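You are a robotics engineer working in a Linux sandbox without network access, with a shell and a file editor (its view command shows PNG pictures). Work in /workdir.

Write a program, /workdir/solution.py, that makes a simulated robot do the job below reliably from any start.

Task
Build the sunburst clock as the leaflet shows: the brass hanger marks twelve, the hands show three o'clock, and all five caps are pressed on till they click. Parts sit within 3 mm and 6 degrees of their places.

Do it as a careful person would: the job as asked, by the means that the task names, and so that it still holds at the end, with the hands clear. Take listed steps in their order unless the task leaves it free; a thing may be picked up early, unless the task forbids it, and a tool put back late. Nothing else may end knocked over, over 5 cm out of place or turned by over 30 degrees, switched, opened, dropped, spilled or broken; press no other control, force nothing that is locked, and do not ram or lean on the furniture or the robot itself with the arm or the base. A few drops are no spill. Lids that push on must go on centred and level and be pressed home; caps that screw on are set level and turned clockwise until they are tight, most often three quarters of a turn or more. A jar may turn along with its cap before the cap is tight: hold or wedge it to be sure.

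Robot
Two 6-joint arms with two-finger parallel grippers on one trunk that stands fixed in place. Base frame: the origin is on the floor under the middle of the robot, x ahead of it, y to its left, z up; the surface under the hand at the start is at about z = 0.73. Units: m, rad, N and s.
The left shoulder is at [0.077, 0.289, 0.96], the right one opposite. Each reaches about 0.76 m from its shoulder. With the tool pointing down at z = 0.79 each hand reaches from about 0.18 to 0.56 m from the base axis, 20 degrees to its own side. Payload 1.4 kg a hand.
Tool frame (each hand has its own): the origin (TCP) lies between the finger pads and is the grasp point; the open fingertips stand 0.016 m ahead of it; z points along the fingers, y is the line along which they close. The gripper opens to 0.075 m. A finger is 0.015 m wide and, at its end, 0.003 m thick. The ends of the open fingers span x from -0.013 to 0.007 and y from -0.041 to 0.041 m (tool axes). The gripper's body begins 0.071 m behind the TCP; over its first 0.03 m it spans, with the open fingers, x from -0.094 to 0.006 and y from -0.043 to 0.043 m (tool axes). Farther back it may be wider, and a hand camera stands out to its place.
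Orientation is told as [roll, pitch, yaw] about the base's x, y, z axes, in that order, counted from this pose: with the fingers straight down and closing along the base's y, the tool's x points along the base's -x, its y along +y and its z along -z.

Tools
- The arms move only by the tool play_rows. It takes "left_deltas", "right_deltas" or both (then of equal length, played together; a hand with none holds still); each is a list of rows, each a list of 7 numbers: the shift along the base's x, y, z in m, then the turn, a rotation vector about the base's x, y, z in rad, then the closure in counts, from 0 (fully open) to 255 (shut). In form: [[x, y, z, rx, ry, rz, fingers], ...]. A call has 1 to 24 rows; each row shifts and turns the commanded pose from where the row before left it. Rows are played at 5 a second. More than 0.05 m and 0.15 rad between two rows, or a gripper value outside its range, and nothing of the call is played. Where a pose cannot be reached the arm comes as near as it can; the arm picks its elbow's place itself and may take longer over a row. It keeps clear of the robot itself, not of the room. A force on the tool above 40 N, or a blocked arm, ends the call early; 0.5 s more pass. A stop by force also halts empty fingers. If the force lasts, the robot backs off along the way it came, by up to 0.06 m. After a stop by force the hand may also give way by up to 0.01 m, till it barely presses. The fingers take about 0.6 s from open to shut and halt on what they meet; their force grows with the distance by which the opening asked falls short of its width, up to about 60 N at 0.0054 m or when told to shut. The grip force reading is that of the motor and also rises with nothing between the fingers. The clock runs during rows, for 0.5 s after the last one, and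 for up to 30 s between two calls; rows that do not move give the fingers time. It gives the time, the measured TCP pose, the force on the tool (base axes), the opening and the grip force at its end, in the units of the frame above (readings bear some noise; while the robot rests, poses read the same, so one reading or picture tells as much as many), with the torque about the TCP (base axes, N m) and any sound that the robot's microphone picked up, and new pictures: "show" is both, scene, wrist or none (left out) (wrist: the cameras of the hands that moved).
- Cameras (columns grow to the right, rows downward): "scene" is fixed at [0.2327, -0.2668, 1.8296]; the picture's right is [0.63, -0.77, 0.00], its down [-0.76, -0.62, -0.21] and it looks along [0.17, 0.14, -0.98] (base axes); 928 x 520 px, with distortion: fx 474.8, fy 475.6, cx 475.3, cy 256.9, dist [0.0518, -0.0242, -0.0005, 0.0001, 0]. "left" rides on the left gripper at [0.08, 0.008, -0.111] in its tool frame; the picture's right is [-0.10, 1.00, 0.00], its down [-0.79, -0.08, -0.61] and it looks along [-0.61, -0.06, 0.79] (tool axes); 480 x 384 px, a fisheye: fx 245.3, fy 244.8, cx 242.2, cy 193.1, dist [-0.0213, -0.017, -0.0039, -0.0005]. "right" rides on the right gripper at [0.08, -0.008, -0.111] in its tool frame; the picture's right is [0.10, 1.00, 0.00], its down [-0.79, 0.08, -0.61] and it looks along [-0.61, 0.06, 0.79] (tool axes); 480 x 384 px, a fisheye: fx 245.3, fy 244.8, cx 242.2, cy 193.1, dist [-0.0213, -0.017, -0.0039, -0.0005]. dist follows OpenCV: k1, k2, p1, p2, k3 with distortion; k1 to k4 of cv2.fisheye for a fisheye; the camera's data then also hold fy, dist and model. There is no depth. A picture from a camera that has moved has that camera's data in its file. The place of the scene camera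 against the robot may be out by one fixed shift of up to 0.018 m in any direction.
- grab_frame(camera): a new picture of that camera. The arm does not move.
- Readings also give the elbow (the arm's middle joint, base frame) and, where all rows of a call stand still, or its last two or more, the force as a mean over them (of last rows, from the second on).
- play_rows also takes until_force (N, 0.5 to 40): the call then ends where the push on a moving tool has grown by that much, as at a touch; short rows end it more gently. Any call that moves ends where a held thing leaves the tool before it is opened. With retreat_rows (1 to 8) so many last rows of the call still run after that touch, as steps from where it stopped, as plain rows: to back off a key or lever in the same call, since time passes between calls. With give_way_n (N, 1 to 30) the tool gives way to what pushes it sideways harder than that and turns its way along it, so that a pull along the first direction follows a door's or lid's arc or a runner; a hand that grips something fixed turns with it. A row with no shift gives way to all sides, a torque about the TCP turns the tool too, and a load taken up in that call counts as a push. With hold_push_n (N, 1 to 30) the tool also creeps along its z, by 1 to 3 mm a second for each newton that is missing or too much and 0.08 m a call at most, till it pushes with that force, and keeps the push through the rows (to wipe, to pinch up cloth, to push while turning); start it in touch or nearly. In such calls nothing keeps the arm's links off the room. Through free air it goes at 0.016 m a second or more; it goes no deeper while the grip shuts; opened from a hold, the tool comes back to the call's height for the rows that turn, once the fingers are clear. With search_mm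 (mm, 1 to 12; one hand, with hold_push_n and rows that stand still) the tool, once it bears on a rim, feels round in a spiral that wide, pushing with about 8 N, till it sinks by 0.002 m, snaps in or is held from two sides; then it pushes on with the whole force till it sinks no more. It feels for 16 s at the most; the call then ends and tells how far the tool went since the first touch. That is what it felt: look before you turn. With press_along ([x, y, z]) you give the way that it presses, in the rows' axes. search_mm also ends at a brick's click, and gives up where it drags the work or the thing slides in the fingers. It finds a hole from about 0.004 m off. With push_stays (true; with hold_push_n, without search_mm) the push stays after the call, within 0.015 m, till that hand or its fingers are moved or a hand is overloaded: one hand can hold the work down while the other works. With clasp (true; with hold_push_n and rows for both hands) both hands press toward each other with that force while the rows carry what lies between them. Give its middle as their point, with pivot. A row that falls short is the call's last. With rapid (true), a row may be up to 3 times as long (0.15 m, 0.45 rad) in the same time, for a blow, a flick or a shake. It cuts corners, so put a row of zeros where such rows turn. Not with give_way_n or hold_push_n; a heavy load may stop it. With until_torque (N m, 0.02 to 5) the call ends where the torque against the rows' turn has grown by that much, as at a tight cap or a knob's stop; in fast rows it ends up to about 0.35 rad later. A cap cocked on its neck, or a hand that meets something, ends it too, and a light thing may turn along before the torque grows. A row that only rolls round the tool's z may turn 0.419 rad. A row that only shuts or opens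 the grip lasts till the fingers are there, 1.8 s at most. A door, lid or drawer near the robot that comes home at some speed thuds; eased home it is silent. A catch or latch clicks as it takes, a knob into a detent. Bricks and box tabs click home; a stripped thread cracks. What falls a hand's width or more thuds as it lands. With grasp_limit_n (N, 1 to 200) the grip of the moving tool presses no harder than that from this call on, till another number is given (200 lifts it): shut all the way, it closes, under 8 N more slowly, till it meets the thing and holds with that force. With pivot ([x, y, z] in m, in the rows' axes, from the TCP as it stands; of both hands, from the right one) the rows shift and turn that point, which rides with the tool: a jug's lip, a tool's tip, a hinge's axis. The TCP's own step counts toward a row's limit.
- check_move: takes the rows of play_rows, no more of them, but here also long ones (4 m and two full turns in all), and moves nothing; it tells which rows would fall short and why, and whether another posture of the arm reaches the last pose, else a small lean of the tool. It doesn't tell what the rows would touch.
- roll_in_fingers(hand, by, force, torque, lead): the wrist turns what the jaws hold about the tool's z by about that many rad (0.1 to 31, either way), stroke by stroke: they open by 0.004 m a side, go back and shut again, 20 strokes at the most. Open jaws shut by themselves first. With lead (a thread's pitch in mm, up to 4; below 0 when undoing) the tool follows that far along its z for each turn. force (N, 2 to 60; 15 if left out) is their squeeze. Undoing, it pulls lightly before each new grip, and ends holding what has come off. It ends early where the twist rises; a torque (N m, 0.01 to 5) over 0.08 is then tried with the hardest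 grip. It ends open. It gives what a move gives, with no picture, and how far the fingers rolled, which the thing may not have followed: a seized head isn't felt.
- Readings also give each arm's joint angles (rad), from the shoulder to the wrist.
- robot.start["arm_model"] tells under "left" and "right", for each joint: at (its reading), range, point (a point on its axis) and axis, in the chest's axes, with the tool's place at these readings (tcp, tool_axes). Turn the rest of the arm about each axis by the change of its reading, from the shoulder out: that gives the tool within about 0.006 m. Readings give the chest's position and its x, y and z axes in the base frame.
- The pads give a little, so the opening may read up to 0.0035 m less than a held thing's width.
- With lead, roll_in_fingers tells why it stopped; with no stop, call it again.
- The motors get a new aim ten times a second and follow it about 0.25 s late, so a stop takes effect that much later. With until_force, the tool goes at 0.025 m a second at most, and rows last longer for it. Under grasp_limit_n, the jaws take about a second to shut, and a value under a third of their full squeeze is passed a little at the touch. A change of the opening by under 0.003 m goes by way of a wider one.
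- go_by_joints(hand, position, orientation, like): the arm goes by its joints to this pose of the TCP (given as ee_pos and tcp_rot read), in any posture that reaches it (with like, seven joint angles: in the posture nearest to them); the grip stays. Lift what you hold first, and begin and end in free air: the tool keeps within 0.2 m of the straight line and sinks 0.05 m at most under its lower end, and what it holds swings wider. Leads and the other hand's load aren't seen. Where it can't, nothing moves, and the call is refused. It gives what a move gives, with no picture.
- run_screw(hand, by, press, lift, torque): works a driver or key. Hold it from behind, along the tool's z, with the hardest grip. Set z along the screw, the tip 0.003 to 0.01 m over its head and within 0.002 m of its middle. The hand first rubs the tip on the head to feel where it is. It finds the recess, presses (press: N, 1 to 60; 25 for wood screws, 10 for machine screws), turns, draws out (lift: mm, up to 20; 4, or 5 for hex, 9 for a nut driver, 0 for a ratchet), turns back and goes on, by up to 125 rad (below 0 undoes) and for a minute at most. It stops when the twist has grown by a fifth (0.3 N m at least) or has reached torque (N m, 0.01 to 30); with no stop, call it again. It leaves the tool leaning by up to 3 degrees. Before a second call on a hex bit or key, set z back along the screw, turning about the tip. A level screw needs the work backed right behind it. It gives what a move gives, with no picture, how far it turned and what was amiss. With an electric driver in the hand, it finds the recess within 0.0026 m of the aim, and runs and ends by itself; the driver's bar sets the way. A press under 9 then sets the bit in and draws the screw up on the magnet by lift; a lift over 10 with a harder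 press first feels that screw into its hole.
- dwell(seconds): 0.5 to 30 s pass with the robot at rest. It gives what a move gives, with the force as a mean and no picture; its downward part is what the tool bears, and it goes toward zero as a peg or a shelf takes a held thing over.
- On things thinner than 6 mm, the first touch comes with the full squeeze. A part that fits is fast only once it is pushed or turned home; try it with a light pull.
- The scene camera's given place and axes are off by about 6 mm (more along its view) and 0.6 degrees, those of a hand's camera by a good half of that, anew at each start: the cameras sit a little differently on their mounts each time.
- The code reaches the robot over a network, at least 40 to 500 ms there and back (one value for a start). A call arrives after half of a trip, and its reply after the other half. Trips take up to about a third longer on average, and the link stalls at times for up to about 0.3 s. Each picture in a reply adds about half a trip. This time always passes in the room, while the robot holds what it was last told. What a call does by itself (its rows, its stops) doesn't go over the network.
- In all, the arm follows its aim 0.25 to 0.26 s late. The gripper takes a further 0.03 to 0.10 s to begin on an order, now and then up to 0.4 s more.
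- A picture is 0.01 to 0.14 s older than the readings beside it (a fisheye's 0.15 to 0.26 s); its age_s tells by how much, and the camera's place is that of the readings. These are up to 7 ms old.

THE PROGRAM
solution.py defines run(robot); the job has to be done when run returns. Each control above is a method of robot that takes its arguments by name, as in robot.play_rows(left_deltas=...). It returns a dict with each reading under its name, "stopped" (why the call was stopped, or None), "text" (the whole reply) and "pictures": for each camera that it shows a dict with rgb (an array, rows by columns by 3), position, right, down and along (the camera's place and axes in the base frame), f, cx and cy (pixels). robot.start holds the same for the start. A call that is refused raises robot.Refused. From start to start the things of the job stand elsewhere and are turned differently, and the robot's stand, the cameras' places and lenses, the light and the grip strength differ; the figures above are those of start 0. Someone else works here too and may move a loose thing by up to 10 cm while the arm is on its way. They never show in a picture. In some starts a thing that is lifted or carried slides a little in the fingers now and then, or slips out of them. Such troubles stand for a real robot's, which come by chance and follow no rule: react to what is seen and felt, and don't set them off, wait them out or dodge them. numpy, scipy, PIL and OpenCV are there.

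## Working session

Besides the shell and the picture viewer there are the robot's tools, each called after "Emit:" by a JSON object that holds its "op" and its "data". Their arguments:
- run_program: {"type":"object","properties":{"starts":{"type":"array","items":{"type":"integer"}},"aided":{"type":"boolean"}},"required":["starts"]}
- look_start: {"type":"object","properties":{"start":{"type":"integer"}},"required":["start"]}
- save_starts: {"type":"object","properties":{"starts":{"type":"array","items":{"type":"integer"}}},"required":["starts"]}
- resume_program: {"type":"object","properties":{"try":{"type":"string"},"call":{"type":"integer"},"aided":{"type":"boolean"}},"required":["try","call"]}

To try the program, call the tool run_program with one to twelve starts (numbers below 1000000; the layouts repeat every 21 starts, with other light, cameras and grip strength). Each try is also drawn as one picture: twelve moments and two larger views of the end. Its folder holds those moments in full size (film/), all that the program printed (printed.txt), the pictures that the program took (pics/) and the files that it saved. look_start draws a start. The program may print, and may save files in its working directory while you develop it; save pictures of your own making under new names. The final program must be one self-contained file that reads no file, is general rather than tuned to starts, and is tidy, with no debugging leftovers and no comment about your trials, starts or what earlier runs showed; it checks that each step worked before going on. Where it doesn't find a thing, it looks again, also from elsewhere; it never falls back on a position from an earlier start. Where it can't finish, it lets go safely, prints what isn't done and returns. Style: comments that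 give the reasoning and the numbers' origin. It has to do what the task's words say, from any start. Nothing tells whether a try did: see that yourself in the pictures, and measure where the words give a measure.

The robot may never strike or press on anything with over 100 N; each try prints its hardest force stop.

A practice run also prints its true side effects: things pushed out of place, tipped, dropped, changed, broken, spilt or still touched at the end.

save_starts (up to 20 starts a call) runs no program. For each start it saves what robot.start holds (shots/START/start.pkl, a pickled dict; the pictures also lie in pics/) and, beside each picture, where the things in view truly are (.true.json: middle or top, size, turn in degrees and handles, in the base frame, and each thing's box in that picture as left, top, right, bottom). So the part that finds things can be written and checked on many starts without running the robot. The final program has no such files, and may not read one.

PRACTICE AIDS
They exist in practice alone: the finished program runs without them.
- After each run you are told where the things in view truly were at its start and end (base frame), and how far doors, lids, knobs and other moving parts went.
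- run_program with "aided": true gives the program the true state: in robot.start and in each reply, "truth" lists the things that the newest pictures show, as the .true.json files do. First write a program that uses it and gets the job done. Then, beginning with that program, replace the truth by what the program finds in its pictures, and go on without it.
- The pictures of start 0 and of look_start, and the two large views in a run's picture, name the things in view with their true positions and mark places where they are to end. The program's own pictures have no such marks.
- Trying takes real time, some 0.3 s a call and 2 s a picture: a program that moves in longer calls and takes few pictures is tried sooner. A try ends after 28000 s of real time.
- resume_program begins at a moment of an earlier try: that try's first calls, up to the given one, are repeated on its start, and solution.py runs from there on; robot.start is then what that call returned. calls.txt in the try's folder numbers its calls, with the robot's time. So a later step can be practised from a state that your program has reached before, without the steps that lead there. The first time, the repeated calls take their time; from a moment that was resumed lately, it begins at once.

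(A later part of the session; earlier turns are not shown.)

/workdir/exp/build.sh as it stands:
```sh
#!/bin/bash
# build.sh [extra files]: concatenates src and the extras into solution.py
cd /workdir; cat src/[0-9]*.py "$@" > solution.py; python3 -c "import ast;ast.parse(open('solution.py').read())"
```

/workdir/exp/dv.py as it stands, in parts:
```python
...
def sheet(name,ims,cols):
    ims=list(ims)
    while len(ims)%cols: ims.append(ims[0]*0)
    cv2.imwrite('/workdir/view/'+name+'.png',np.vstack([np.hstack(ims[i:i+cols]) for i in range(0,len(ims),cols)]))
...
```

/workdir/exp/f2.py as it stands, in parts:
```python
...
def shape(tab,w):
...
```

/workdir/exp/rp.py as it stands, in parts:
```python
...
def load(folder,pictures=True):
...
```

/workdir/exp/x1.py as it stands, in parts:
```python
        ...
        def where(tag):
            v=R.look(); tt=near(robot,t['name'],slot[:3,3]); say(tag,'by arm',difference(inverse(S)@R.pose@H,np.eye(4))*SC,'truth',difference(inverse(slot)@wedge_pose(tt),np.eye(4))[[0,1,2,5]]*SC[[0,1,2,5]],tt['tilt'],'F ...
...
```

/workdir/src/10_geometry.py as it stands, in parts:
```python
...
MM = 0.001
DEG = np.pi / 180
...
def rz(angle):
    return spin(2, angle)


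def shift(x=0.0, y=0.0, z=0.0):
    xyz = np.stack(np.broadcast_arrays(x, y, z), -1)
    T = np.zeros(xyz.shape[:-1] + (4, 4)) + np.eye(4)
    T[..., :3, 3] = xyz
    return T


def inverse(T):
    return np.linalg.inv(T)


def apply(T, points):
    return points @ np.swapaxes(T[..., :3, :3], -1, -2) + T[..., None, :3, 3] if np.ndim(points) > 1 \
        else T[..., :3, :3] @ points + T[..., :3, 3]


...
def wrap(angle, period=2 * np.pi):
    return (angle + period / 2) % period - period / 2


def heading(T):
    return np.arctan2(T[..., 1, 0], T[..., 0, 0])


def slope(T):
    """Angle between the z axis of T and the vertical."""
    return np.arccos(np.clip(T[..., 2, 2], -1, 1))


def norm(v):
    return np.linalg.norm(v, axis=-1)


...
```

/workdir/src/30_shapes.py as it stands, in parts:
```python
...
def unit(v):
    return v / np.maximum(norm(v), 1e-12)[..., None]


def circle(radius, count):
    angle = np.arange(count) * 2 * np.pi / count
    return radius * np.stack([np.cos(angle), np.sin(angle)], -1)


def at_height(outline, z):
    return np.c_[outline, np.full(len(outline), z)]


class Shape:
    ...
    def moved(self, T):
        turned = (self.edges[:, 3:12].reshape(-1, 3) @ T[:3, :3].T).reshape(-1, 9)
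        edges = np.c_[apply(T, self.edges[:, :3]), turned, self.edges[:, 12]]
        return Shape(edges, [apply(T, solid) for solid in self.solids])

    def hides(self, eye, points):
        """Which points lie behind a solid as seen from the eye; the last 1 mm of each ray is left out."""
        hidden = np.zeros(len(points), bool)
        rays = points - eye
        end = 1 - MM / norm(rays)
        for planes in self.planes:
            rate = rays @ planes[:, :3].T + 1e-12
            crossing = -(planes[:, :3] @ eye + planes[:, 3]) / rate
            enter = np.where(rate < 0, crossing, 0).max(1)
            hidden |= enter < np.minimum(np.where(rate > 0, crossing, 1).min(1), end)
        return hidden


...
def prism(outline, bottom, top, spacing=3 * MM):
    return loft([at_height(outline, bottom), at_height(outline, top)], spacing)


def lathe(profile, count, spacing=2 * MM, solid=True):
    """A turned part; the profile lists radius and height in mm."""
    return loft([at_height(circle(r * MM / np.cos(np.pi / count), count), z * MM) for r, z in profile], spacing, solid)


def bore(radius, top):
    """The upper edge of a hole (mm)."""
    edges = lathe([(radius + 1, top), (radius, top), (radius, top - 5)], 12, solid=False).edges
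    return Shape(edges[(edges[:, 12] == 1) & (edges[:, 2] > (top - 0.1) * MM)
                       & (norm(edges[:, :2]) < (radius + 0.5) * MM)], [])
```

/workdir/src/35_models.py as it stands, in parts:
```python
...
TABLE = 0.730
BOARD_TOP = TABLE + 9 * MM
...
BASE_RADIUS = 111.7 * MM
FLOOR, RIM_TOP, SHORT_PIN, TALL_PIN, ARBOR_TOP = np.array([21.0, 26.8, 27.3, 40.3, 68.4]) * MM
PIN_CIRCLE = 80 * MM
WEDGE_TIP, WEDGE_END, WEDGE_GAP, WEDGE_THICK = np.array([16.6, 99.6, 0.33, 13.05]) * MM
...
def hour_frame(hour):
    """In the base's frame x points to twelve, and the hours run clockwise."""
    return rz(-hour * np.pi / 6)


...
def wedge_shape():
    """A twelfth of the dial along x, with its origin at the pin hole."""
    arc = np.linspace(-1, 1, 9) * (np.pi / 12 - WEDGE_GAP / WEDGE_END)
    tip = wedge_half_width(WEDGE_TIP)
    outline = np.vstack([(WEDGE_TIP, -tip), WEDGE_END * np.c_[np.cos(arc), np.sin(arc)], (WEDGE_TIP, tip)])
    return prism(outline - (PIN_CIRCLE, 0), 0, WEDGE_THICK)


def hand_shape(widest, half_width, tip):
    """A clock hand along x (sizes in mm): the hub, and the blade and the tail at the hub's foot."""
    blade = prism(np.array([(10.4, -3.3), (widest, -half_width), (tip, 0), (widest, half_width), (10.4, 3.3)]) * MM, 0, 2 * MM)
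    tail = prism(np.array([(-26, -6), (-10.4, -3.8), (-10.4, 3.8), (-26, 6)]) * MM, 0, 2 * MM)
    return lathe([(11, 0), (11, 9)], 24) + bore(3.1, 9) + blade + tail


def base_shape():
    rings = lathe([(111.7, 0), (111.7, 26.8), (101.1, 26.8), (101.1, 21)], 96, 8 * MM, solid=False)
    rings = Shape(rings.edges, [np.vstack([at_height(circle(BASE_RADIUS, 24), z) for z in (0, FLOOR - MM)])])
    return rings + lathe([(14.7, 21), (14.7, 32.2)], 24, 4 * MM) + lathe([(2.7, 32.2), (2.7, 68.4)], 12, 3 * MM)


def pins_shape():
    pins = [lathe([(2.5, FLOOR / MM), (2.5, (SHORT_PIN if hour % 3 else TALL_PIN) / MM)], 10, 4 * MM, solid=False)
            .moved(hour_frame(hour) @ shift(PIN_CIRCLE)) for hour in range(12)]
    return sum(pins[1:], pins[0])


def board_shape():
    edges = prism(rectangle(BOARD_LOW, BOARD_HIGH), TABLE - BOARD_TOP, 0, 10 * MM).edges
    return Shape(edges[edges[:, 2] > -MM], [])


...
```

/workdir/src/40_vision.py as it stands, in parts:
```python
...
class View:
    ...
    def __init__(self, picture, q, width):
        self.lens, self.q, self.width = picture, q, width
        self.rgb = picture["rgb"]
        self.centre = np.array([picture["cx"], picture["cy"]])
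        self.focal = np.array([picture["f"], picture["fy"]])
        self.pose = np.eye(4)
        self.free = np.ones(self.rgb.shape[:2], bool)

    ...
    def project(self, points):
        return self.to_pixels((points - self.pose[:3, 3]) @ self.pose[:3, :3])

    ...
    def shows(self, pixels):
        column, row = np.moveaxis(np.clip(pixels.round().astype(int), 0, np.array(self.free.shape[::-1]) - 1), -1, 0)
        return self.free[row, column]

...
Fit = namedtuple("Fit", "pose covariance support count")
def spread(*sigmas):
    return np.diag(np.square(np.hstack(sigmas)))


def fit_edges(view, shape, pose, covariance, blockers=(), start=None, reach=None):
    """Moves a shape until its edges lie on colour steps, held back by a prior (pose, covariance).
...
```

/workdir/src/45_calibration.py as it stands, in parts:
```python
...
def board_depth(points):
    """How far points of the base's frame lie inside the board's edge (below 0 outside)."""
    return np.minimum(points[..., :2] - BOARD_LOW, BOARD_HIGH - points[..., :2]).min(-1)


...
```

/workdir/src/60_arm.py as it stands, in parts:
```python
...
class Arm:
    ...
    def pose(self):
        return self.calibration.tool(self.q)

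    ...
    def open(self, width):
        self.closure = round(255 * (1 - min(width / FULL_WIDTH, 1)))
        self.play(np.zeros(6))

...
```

```bash
cd /workdir && python3 - <<'E'
p='src/35_models.py'; s=open(p).read()
s=s.replace('''def board_shape():''','''class Kind:
    """A kind of part. Its tint is that of its top against the board's: log red/green, blue/green and brightness."""

    def __init__(self, name, count, shape, tint, tint_sigma):
        self.name, self.count, self.shape, self.tint = name, count, shape, (tint, tint_sigma)
        self.height = max(solid[:, 2].max() for solid in shape.solids)
        self.is_wedge, self.is_round = name.endswith("wedge"), name in ("cap", "rosette")
        grid = np.mgrid[-72:73:1.5, -30:31:1.5].reshape(2, -1).T * MM
        self.footprint = grid[shape.top(grid) > 0]
        self.middle = self.footprint.mean(0)
        self.radius = norm(self.footprint - self.middle).max()


PADAUK = Kind("padauk wedge", 4, wedge_shape() + bore(3, WEDGE_THICK / MM), (0.70, -0.16, -0.6), (0.1, 0.06, 0.35))
MAPLE = Kind("maple wedge", 4, wedge_shape(), (0.115, -0.15, 0.44), (0.03, 0.03, 0.14))
WALNUT = Kind("walnut wedge", 4, wedge_shape(), (0.26, -0.12, -0.7), (0.05, 0.045, 0.25))
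ROSETTE = Kind("rosette", 1, lathe([(25, 0), (25, 10)], 48, 3 * MM) + bore(3.1, 10), (0.45, -0.33, -0.25), (0.06, 0.06, 0.25))
HOUR_HAND = Kind("hour hand", 1, hand_shape(36, 6.5, 52), (0.06, 0.03, -0.85), (0.05, 0.06, 0.3))
MINUTE_HAND = Kind("minute hand", 1, hand_shape(54, 4.5, 71), *HOUR_HAND.tint)
CAP = Kind("cap", 5, lathe([(7.5, 0), (7.5, 8.6), (6.6, 10.6), (4.2, 11.6), (0.5, 12)], 20, 1.5 * MM),
           (0.31, -0.72, -0.45), (0.09, 0.2, 0.4))
KINDS = [PADAUK, MAPLE, WALNUT, ROSETTE, HOUR_HAND, MINUTE_HAND, CAP]


def board_shape():''')
open(p,'w').write(s)
p='src/30_shapes.py'; s=open(p).read()
s=s.replace('''    def hides(self''','''    def top(self, points):
        """Height of the solids' top over points in the plane; -1 beside them."""
        result = np.full(len(points), -1.0)
        for planes in self.planes:
            up = planes[:, 2] > 0
            z = -(points @ planes[:, :2].T + planes[:, 3]) / np.where(up, planes[:, 2], planes[:, 2] - 1e-9)
            top = z[:, up].min(1)
            result = np.where(top >= z[:, ~up].max(1), np.maximum(top, result), result)
        return result

    def hides(self''')
open(p,'w').write(s)
E
cat > src/50_world.py <<'E'


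# ---------------------------------------------------------------- the table top as a map

CELL = 2 * MM
MAP_CORNER = np.array([0.12, -0.88])
MAP = np.stack(np.mgrid[:380, :660], -1) * CELL + MAP_CORNER  # the middle of each cell


def cells(points):
    index = np.clip(((points[..., :2] - MAP_CORNER) / CELL + 0.5).astype(int), 0, np.array(MAP.shape[:2]) - 1)
    return index[..., 0], index[..., 1]


def window(points, margin):
    """The part of the map round some points."""
    low, high = cells(points.min(0) - margin), cells(points.max(0) + margin)
    return slice(low[0], high[0] + 1), slice(low[1], high[1] + 1)


def disc(radius):
    return cv2.getStructuringElement(cv2.MORPH_ELLIPSE, (2 * round(radius / CELL) + 1,) * 2)


def paint(heights, shape, pose):
    """Raises a map of heights to the top of a shape."""
    area = window(apply(pose, np.vstack(shape.solids)), CELL)
    top = shape.moved(pose).top(MAP[area].reshape(-1, 2))
    heights[area] = np.maximum(heights[area], top.reshape(heights[area].shape))


def resting_poses(kind, pose, heights):
    """How a part can lie near a place: on the facet of the ground's hull that is under its middle.

    Close to a step the middle may be on either side, so the facets 8 mm round it count as well.
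    """
    level = shift(*pose[:2, 3]) @ rz(heading(pose))
    ground = np.c_[kind.footprint, heights[cells(apply(level, at_height(kind.footprint, 0)))]]
    planes = ConvexHull(np.vstack([ground, np.r_[kind.middle, 0]])).equations
    planes = planes[planes[:, 2] > 0.5]
    poses = []
    for point in kind.middle + np.vstack([(0, 0), circle(min(8 * MM, kind.radius / 3), 6)]) if len(planes) else []:
        z = -(planes[:, :2] @ point + planes[:, 3]) / planes[:, 2]
        normal, along = planes[z.argmin(), :3], np.cross((0, 1, 0), planes[z.argmin(), :3])
        tilted = shift(*point, z.min())
        tilted[:3, :3] = np.c_[unit(along), np.cross(normal, unit(along)), normal]
        tilted = level @ tilted @ shift(*-point)
        if all(norm(tilted[:3, 2] - other[:3, 2]) > 3 * DEG for other in poses):
            poses.append(tilted)
    return poses


# ---------------------------------------------------------------- finding things

# Tints and their spread, as those of the kinds; shadows spread the brightness.
SURROUNDINGS = {"board": ((0, 0, -0.1), (0.035, 0.03, 0.3)), "table": ((0.17, -0.19, 0.08), (0.03, 0.035, 0.2)),
                "base": ((0.24, -0.30, 0), (0.04, 0.05, 0.3)), "paper": ((0.06, -0.03, 0.2), (0.035, 0.04, 0.2))}


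def likeness(colours):
    """For colours relative to the board's, the probability of each kind's tint and of each of the surroundings."""
    level = np.log(np.maximum(colours, 0) + 0.03).astype(np.float32)
    tint = np.stack([level[..., 0] - level[..., 1], level[..., 2] - level[..., 1], level[..., 1] - 0.03])
    density = {}
    for name, (mean, sigma) in {**SURROUNDINGS, **{kind: kind.tint for kind in KINDS if kind is not MINUTE_HAND}}.items():
        distance = sum(((part - m) / s) ** 2 for part, m, s in zip(tint, mean, sigma))
        density[name] = (1 + distance / 6) ** -4.5 * float(1e-4 / np.prod(sigma))
    total = sum(density.values()) + 2e-4
    density[MINUTE_HAND] = density[HOUR_HAND]
    return {name: value / total for name, value in density.items()}


def mosaic(views, heights):
    """The colours on a surface as seen from above, each cell mostly from the view that is nearest and steepest."""
    colours, total = np.zeros(MAP.shape[:2] + (3,), np.float32), np.full(MAP.shape[:2], 1e-9, np.float32)
    for view in views:
        area = window(view.pose[None, :3, 3], 0.42)
        points = np.dstack([MAP[area], heights[area]])
        sight, pixels = view.pose[:3, 3] - points, view.project(points)
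        steepness = sight[..., 2] / norm(sight)
        weight = view.shows(pixels) * (steepness > 0.45) * steepness ** 8 / norm(sight) ** 4
        colours[area] += weight[..., None] * view.colours(pixels) / view.white
        total[area] += weight
    return colours / total[..., None], total > 1e-6


def match_outline(kind, share, least):
    """Level poses at which a map of a kind's likeness is high inside the kind's outline and low just outside."""
    hints = cv2.blur(share, (3, 3) if kind.radius < 0.02 else (5, 5)) > least
    count, labels = cv2.connectedComponents(cv2.dilate(hints.astype(np.uint8), disc(8 * MM)))
    half = int(kind.radius / CELL) + 5
    turns = [0.0] if kind.is_round else np.arange(0, 360, 10) * DEG
    templates = []
    for turn in turns:
        inside = np.zeros((2 * half + 1,) * 2, np.float32)
        inside[tuple(((kind.footprint - kind.middle) @ rz(turn)[:2, :2].T / CELL + half).round().astype(int).T)] = 1
        ring = cv2.dilate(inside, disc(8 * MM)) - cv2.dilate(inside, disc(2 * MM))
        templates.append(inside / inside.sum() - ring / ring.sum())
    found = []
    for label in range(1, count):
        blob = labels == label
        if (hints & blob).sum() * CELL ** 2 < 0.2 * len(kind.footprint) * (1.5 * MM) ** 2:
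            continue
        area = window(MAP[blob], kind.radius / 2)
        scores = np.array([cv2.filter2D(share[area], -1, template, borderType=cv2.BORDER_REPLICATE)
                           for template in templates]) * blob[area]
        while scores.max() > least:
            turn, i, j = np.unravel_index(scores.argmax(), scores.shape)
            found.append((scores.max(), shift(*MAP[area][i, j]) @ rz(turns[turn]) @ shift(*-kind.middle)))
            scores[:, norm(MAP[area] - MAP[area][i, j]) < max(0.55 * kind.radius, 12 * MM)] = 0
    return found
E
exp/build.sh; cd exp; cat > d2.py <<'E'
from dv import *
OUT=pickle.load(open('c1.pkl','rb')); ims=[]
COL={PADAUK:(0,0,255),MAPLE:(255,255,255),WALNUT:(0,128,0),ROSETTE:(0,140,255),HOUR_HAND:(255,0,0),CAP:(0,255,255),'paper':(120,0,120)}
for s in map(int,sys.argv[1:]):
    o=OUT[s]; board=o['board']; loc=apply(inverse(board),at_height(MAP.reshape(-1,2),0)).reshape(MAP.shape[:2]+(3,))
    H=np.where(board_depth(loc)>0,BOARD_TOP,TABLE); bare=(board_depth(loc)>.01)&(norm(loc[...,:2])>.14); VV=[]
    t=time.process_time()
    for side in('right','left'):
        V=o[side][1]; VV+=V
        for v in V: v.white=1
        c,seen=mosaic(V,H); w=np.median(c[seen&bare],0)
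        for v in V: v.white=w
    t1=time.process_time(); c,seen=mosaic(VV,H+.011); t2=time.process_time(); lk=likeness(c); t3=time.process_time(); im=sum((lk[k]*seen)[...,None]*COL[k] for k in COL).clip(0,255).astype(np.uint8)
    near_board=board_depth(loc)>-.17
    txt=''
    for k in KINDS:
        F=sorted(match_outline(k,(lk[k]*seen*near_board).astype(np.float32),.25),key=lambda a:-a[0]); txt+=' '+k.name[:3]+str([int(f[0]*100) for f in F[:k.count+3]])+str(len(F))
    print(s,'%.2f %.2f %.2f %.2f'%(t1-t,t2-t1,t3-t2,time.process_time()-t3),txt.replace(', ',' '))
    ims.append(label(im[::-1,::-1].copy(),s))
sheet('m',ims[:6],3)
E
OMP_NUM_THREADS=1 python3 d2.py 2 7 10 16 18 19 4 5 12
```

```text
2 0.52 0.52 0.01 1.93  pad[95 91 90 87 42 41 41]14 map[92 83 81 61 51 50 49]60 wal[92 82 80 76 65 61 54]77 ros[86 36 34 31]7 hou[83 65 43 42]39 min[73 70 46 42]31 cap[74 66 56 51 51 51 50 50]33
7 0.50 0.48 0.01 1.98  pad[95 95 87 75 42 42 39]14 map[89 89 86 61 53 53 52]44 wal[90 88 87 85 65 55 54]77 ros[87 38 37 33]5 hou[79 64 46 42]38 min[71 70 42 42]32 cap[81 68 66 64 57 57 54 52]37
10 0.48 0.49 0.01 2.05  pad[96 95 86 82 43 41 40]14 map[95 90 86 86 53 51 48]50 wal[93 85 84 81 60 55 53]70 ros[87 35 34 33]6 hou[73 62 43 38]33 min[66 66 44 36]23 cap[76 74 66 56 53 51 50 49]37
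16 0.45 0.49 0.01 2.15  pad[90 89 88 86 42 42 40]15 map[90 89 80 53 51 49 46]75 wal[94 93 80 74 67 61 60]81 ros[87 36 32 31]6 hou[81 64 48 43]29 min[74 70 48 43]21 cap[83 75 66 54 52 50 50 49]35
18 0.50 0.49 0.01 2.04  pad[93 92 90 88 43 42 42]14 map[95 92 78 65 48 45 45]47 wal[94 92 90 75 71 57 53]59 ros[90 36 35 32]6 hou[83 60 45 45]41 min[73 68 44 40]32 cap[89 84 80 66 57 55 47 46]32
19 0.48 0.52 0.01 2.08  pad[96 94 93 89 43 41 41]14 map[88 88 72 57 56 53 49]68 wal[95 83 79 58 56 54 50]74 ros[83 35 32 30]5 hou[79 62 45 44]35 min[70 69 46 45]30 cap[72 70 60 56 54 53 53 51]34
4 0.49 0.48 0.01 2.06  pad[94 91 89 80 44 41 41]15 map[94 89 89 86 51 46 42]28 wal[95 90 86 77 70 65 54]83 ros[87 38 36 35]7 hou[83 70 47 45]40 min[81 72 44 43]33 cap[82 74 74 69 61 60 58 53]41
5 0.44 0.45 0.01 2.39  pad[94 94 91 83 42 41 40]12 map[89 88 85 64 48 46 43]36 wal[95 87 86 84 67 56 56]75 ros[93 35 32 31]5 hou[82 68 50 45]41 min[78 70 43 41]28 cap[81 74 71 57 55 53 53 51]33
12 0.47 0.52 0.01 2.03  pad[91 91 90 89 43 42 42]14 map[87 84 82 76 53 50 48]35 wal[95 93 83 72 55 54 52]78 ros[90 39 33 32]7 hou[80 66 56 43]42 min[73 69 49 44]32 cap[80 65 63 57 57 53 52 49]35
```

View /workdir/view/m.png

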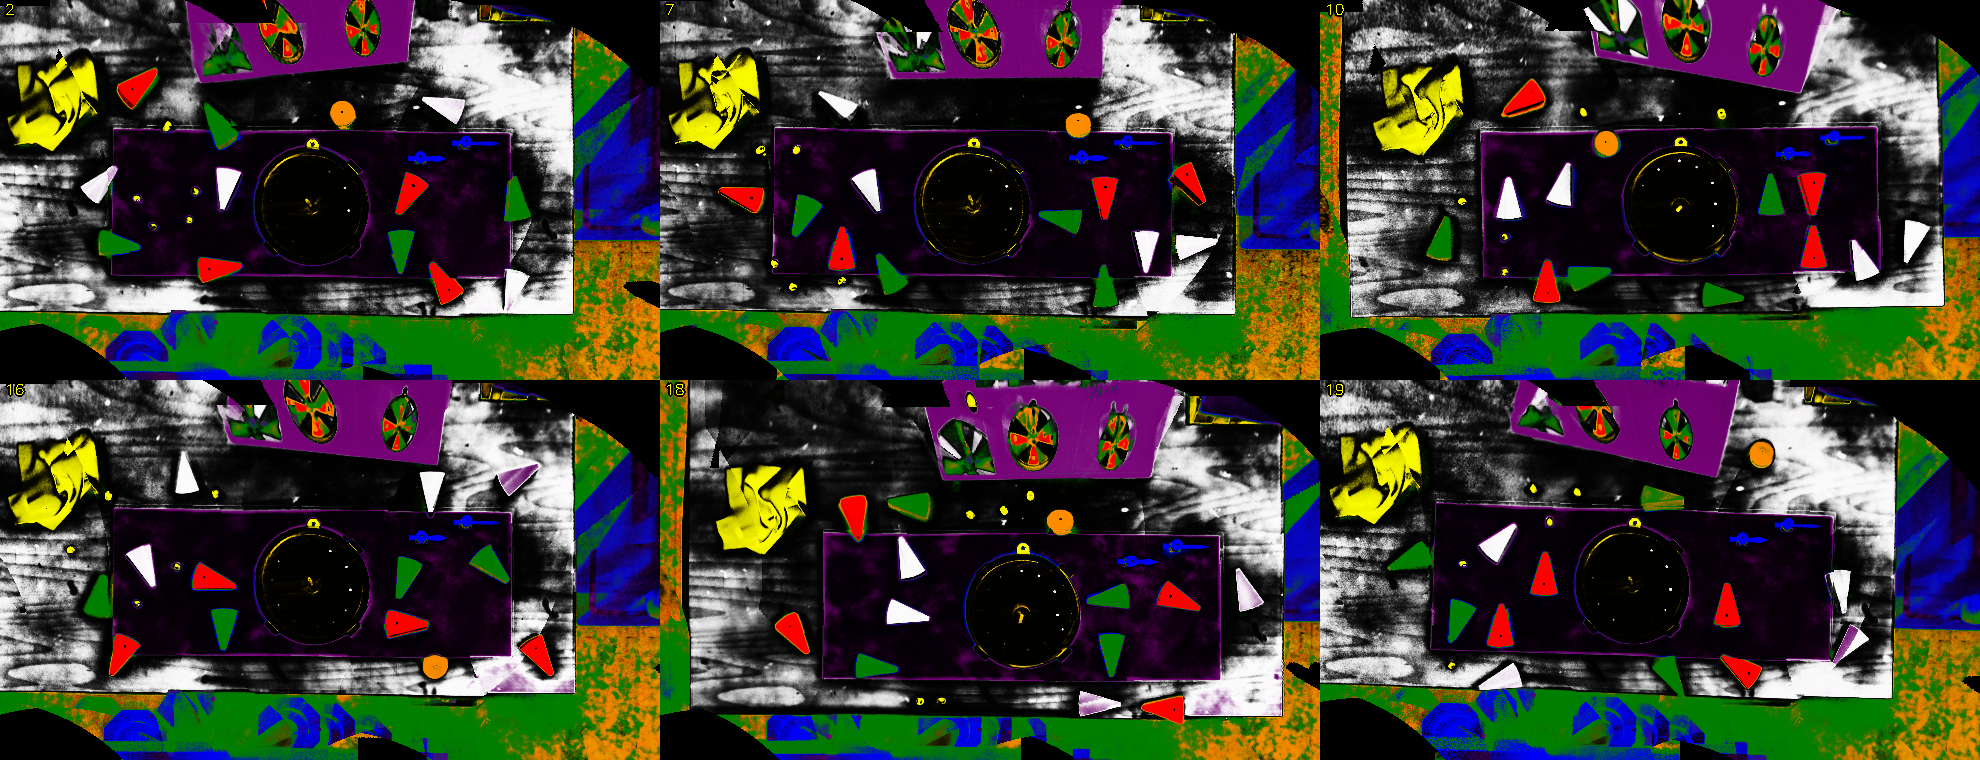

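```bash
cd /workdir && python3 - <<'E'
p='src/50_world.py'; s=open(p).read()
s=s.replace('''"paper": ((0.06, -0.03, 0.2), (0.035, 0.04, 0.2))}''','''"paper": ((0.06, -0.03, 0.2), (0.035, 0.04, 0.2)),
                "cloth": ((0.2, -0.75, 0.1), (0.05, 0.12, 0.25))}''')
s+='''

def outline_of(mask, smallest):
    """The convex hull of the largest patch of a mask, once everything thinner than `smallest` is gone."""
    opened = cv2.morphologyEx(mask.astype(np.uint8), cv2.MORPH_OPEN, disc(smallest / 2))
    count, labels, sizes, _ = cv2.connectedComponentsWithStats(cv2.dilate(opened, disc(smallest)))
    hull = np.zeros(mask.shape, np.uint8)
    if count > 1:
        patch = (labels == 1 + sizes[1:, cv2.CC_STAT_AREA].argmax()) * opened
        cv2.fillConvexPoly(hull, cv2.convexHull(cv2.findNonZero(patch)), 1)
    return hull > 0


class Part:
    def __init__(self, kind, pose, quality=1.0):
        self.kind, self.pose, self.quality = kind, pose, quality
        self.fitted = False

    @property
    def middle(self):
        return apply(self.pose, np.r_[self.kind.middle, self.kind.height / 2])


class World:
    """What is known of the table top: the fixed things as a map of heights, and the parts."""

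    def __init__(self, board):
        self.board = self.clock = board
        self.parts = []
        local = apply(inverse(board), at_height(MAP.reshape(-1, 2), 0)).reshape(MAP.shape[:2] + (3,))
        self.board_depth, self.base_distance = board_depth(local), norm(local[..., :2])
        self.ground = np.where(self.board_depth > 0, BOARD_TOP, TABLE)
        for radius, height in ((BASE_RADIUS, RIM_TOP), (101.1 * MM, FLOOR)):
            self.ground[self.base_distance < radius] = BOARD_TOP + height
        self.fixed, self.in_play = self.ground.copy(), np.ones(MAP.shape[:2], bool)
        self.landmarks = board_shape() + base_shape()

    def white(self, views):
        """The board's colour as one camera sees it; all tints are relative to it."""
        colours, seen = mosaic(views, self.ground)
        return np.median(colours[seen & (self.board_depth > 0.01) & (self.base_distance > 0.14)], 0)

    def learn_surroundings(self, views):
        """Finds the table's outline, the leaflet, the cloth, and the hanger that marks twelve."""
        colours, seen = mosaic(views, self.ground)
        share = {name: value * seen for name, value in likeness(colours).items()}
        table = outline_of((share["table"] + share[MAPLE] > 0.5) | (self.board_depth > 0), 0.03)
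        leaflet = outline_of((share["paper"] > 0.7) & (MAP[..., 0] > self.board[0, 3] + 0.2), 0.012)
        cloth = cv2.morphologyEx((share["cloth"] > 0.5).astype(np.uint8), cv2.MORPH_OPEN, disc(4 * MM))
        cloth = cv2.morphologyEx(cloth, cv2.MORPH_CLOSE, disc(0.025)) > 0
        # The leaflet leans back by 32 degrees from its foot; 1.8 is a little steeper. Cleats ring the base.
        self.fixed += np.minimum(1.8 * CELL * np.cumsum(leaflet, 0), 0.26) + 0.01 * leaflet + 0.03 * cloth
        self.fixed[(self.base_distance > BASE_RADIUS) & (self.base_distance < 0.128)] = BOARD_TOP + 0.011
        turns = np.arange(360) * DEG
        spots = at_height(circle(4 * MM, 8) + (0.122, 0), 0)
        brass = [share[CAP][cells(apply(self.board @ rz(turn), spots))].sum() for turn in turns]
        turn = turns[np.convolve(np.tile(brass, 3), np.hanning(13), "same")[360:720].argmax()]
        # The hanger tells the hour, and the pins tell the angle.
        pins, prior = pins_shape(), spread([0.7 * MM] * 3, [0.1 * DEG] * 2, 3 * DEG)
        fits = [fit_edges(view, pins, self.board @ rz(turn), prior, [(self.landmarks, self.board)]) for view in views]
        best = sorted(fits, key=lambda fit: -fit.support * fit.count)[:5]
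        self.clock = self.board @ rz(turn + np.median([heading(inverse(self.board @ rz(turn)) @ fit.pose) for fit in best]))
        self.landmarks += pins.moved(inverse(self.board) @ self.clock)
        for thing in [base_shape()] + [prism(circle(2.5 * MM, 8), FLOOR, SHORT_PIN if hour % 3 else TALL_PIN)
                                       .moved(hour_frame(hour) @ shift(PIN_CIRCLE)) for hour in range(12)]:
            paint(self.fixed, thing, self.clock)
        hanger = norm(MAP - apply(self.clock, np.array([0.12, 0, 0]))[:2]) < 0.011
        self.in_play = table & ~leaflet & ~cloth & ~hanger & (self.board_depth > -0.22)

    def heights(self, without=()):
        heights = self.fixed.copy()
        for part in self.parts:
            if part not in without:
                paint(heights, part.kind.shape, part.pose)
        return heights

    def blockers(self, point, without=()):
        """What may hide something at a point."""
        return [(part.kind.shape, part.pose) for part in self.parts if part not in without
                and norm(part.middle - point) < 0.14] + [(self.landmarks, self.board)]

    def clearest(self, views, kind, pose):
        """The views, the best for seeing a part first."""
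        def worth(view):
            outline = apply(pose, at_height(kind.footprint[::7], kind.height))
            sight = view.pose[:3, 3] - pose[:3, 3]
            return view.shows(view.project(outline)).mean() ** 3 * sight[2] / norm(sight) ** 3
        return sorted(views, key=worth, reverse=True)

    def locate(self, kind, pose, view, sigma, without=()):
        """The part of a kind that lies near a pose, with a quality from 0 to 1: its edges' support, if its tint is right."""
        ground = self.ground.copy() if self.base_distance[cells(pose[:3, 3])] > 0.16 else self.heights(without)
        blockers = self.blockers(pose[:3, 3], without)
        for sigma in (sigma, 1.5 * MM):
            prior = spread([sigma] * 2, 1.2 * MM, [1.5 * DEG] * 2, 1e-4 if kind.is_round else sigma / 0.05)
            fit = max((fit_edges(view, kind.shape, lying, prior, blockers) for lying in resting_poses(kind, pose, ground)),
                      key=lambda fit: fit.support, default=Fit(pose, prior, 0.0, 0))
            pose = fit.pose
        return Part(kind, pose, fit.support * min(1.0, self.tinted(kind, pose, view) / 0.5))

    def tinted(self, kind, pose, view):
        """The share of a part's top that has the right tint; in bright light maple is as pale as table or paper."""
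        pixels = view.project(apply(pose, np.c_[kind.footprint, kind.shape.top(kind.footprint)][::3]))
        pixels = pixels[view.shows(pixels)]
        if len(pixels) < len(kind.footprint) / 8:
            return 0.0
        share = likeness(view.colours(pixels) / view.white)
        return (share[kind] + (share["table"] + share["paper"]) * (kind is MAPLE) + share["cloth"] * (kind is CAP)).mean()

    def search(self, views, kinds):
        """All parts of some kinds that these views show, apart from the fitted ones; the surest first."""
        colours, seen = mosaic(views, self.ground + 0.011)
        share = likeness(colours)
        # Maple is told from the table by being brighter than its surroundings.
        brighter = cv2.morphologyEx(np.log(np.maximum(colours[..., 2], 0.03)), cv2.MORPH_TOPHAT, disc(24 * MM))
        share[MAPLE] = (share[MAPLE] + share["table"] + share["paper"]) * np.clip(brighter / 0.25 - 0.2, 0, 1)
        found = []
        for kind in kinds:
            matches = match_outline(kind, (share[kind] * seen * cv2.dilate(self.in_play.astype(np.uint8), disc(4 * MM))).astype(np.float32), 0.3)
            for score, pose in sorted(matches, key=lambda match: -match[0])[:kind.count + 4]:
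                pose[2, 3] = self.ground[cells(pose[:3, 3])]
                parts = [self.locate(kind, pose, view, 3 * MM, self.parts) for view in self.clearest(views, kind, pose)[:2]]
                parts[0].score, parts[0].qs = score, [part.quality for part in parts]
                found.append(parts[0])
        return found
'''
open(p,'w').write(s)
p='src/40_vision.py'; s=open(p).read()
s=s.replace("self.pose = np.eye(4)\n","self.pose, self.white = np.eye(4), 1\n"); open(p,'w').write(s)
E
exp/build.sh; cd exp; cat > d3.py <<'E'
from dv import *
OUT=pickle.load(open('c1.pkl','rb')); ims=[]; SH={10:(0,-.1),12:(0,-.05),18:(-.05,-.1)}
for s in map(int,sys.argv[1:]):
    o=OUT[s]; W=World(o['board']); VV=[]; t=time.process_time()
    for side in('right','left'):
        V=o[side][1]; VV+=V
        for v in V: v.white=1
        w=W.white(V)
        for v in V: v.white=w
    W.learn_surroundings(VV); t1=time.process_time(); F=W.search(VV,KINDS); print(s,'clock %.2f'%(heading(inverse(W.board)@W.clock)/DEG),'t %.1f %.1f'%(t1-t,time.process_time()-t1))
    M=shift(.463,-.19,BOARD_TOP)@shift(*SH.get(s,(0,0)))@inverse(W.board)
    for k in KINDS:
        txt=''
        for p in F:
            if p.kind is not k: continue
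            c=apply(M@p.pose,np.array([{HOUR_HAND:.013,MINUTE_HAND:.0225}.get(k,-.022*k.is_wedge),0,k.height/2])); T=[t for t in o['truth'] if k.name.split()[0] in t['name'] and norm(c-t['centre'])<.012]
            txt+=' %s%d:%d/%d'%('*' if T else '',p.score*100,p.qs[0]*100,p.qs[1]*100)
            if T:
                e=norm(c-T[0]['centre'])*1e3; dy=0 if k.is_round else wrap(heading(M@p.pose)-T[0]['yaw']*DEG)/DEG; dt=slope(p.pose)/DEG-T[0]['tilt']%180
                if e>2.5 or abs(dy)>2 or abs(dt)>3: txt+='(%.0f,%.0f,%.0f)'%(e,dy,dt)
        print('  ',k.name[:4],txt)
E
OMP_NUM_THREADS=1 python3 d3.py 2 7 16 18 19
```

```text
2 clock -0.05 t 1.3 3.8
   pada  *95:88/89 *91:86/78 *90:73/90 *87:86/80 42:20/24 41:26/23 41:24/18 40:15/19
   mapl  *97:84/90 *92:70/74 *87:76/82 *71:85/82 56:57/54 47:17/29 46:16/15 46:31/43
   waln  *92:76/95 *82:76/73(3,0,1) *80:94/77 *76:86/88 45:14/28 41:24/25 41:29/21 41:20/17
   rose  *86:52/58 *36:31/28(12,0,12) *34:52/59 *31:22/28(9,0,1) 30:22/33
   hour  *83:59/65(4,-1,2) 65:56/56 43:45/16 41:17/46 39:18/17
   minu  *73:68/60(5,-1,1) 70:43/47 46:36/35 42:38/14 31:13/15
   cap  69:63/49 55:25/19 54:26/17 50:41/13 50:18/63 48:28/24 48:21/23 45:16/1 38:43/50
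7 clock 0.08 t 1.2 3.8
   pada  *95:89/82 *95:88/83 *87:88/92 *75:82/82 42:16/16 42:27/21 39:29/34 38:16/14
   mapl  *95:86/83 *93:79/76 *64:81/81 61:30/30 59:17/17 *59:42/47(5,7,-10) 51:27/40 51:18/26
   waln  *90:77/92 *88:71/81 *87:87/91 *85:78/85 41:26/15 40:26/22 40:8/22 39:12/22
   rose  *87:42/43 *38:26/28(11,0,-6) *37:16/18(12,0,-1) 33:16/19
   hour  *79:65/63(5,-0,1) 64:57/56 47:24/0 47:24/5 42:48/15
   minu  *71:70/68(5,-1,1) 70:48/44 44:29/5 42:40/20 38:43/15
   cap  67:81/80 59:84/81 *57:85/50(3,0,0) 53:33/28 53:16/35 52:81/85 47:37/45 46:23/42 45:17/47
16 clock 0.17 t 1.4 3.8
   pada  *90:84/89 *89:84/87 *88:74/66 *86:93/77 42:22/24 42:23/23 40:30/18 39:12/22
   mapl  *93:86/78 *87:84/80 *84:72/83 *74:69/71 62:44/52 56:26/29 55:24/24 54:33/28
   waln  *94:84/79 *93:85/91 *80:87/91 *75:83/86 44:32/30 42:28/28 41:11/21 39:14/25
   rose  *87:66/68 *36:16/22(8,0,-1) *32:14/13(11,0,1) 31:12/14
   hour  *81:62/63(4,-1,2) 64:55/54 43:21/0 43:46/17 40:45/52
   minu  *74:68/65(5,-1,1) 70:42/43 43:39/12 41:36/47 35:9/0
   cap  79:70/58 60:79/35 58:27/29 *53:61/37(4,0,0) 49:30/12 49:28/25 43:30/38 35:19/22 33:10/41
18 clock 0.07 t 1.3 3.5
   pada  *93:77/66 *92:81/92 *92:94/71 *90:76/70 43:19/25 42:15/24 42:32/21 41:35/22
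   mapl  *98:94/95 *94:70/89(3,1,2) *93:90/77 60:51/12 *53:90/93 48:23/21 45:17/17 45:57/37
   waln  *94:83/88 *92:88/91 *90:58/74 *75:82/86 41:10/13 41:21/20 40:23/27 38:19/22
   rose  *90:42/44 *36:14/16(9,0,2) *35:13/25(12,0,-0) *32:46/41(8,0,-11) *31:41/48
   hour  *83:70/75(6,-1,2) 60:50/55 49:21/8 49:20/11 45:12/23
   minu  73:50/58 *68:66/68(5,-1,2) 47:26/14 44:10/36 39:26/9
   cap  87:77/75 *83:78/78 74:73/75 55:83/77 52:35/6 47:31/26 46:23/13 44:22/26 41:27/13
19 clock 0.08 t 1.3 3.6
   pada  *96:65/86(3,-1,4) *94:92/88 *93:74/71 *89:89/83 43:39/40 41:19/24 41:13/14 40:17/33
   mapl  *93:74/76 *77:77/77(1,0,5) *73:71/70 *64:90/84 55:28/27 48:52/23 46:44/32 45:22/35
   waln  *95:68/69 *84:76/82 *79:69/82 *43:82/75 43:18/17 41:8/12 40:37/36 40:23/31
   rose  *83:50/51 *35:51/52 32:20/17 *30:16/48(9,0,0)
   hour  *79:60/63(4,-1,2) 62:53/52 45:44/45 42:44/14 36:18/0
   minu  70:41/44 *69:67/64(5,-1,2) 46:36/40 43:23/0 41:36/12
   cap  65:64/42 64:74/40 52:30/28 51:76/43 49:27/24 49:19/32 47:32/15 41:42/37 38:18/28
```

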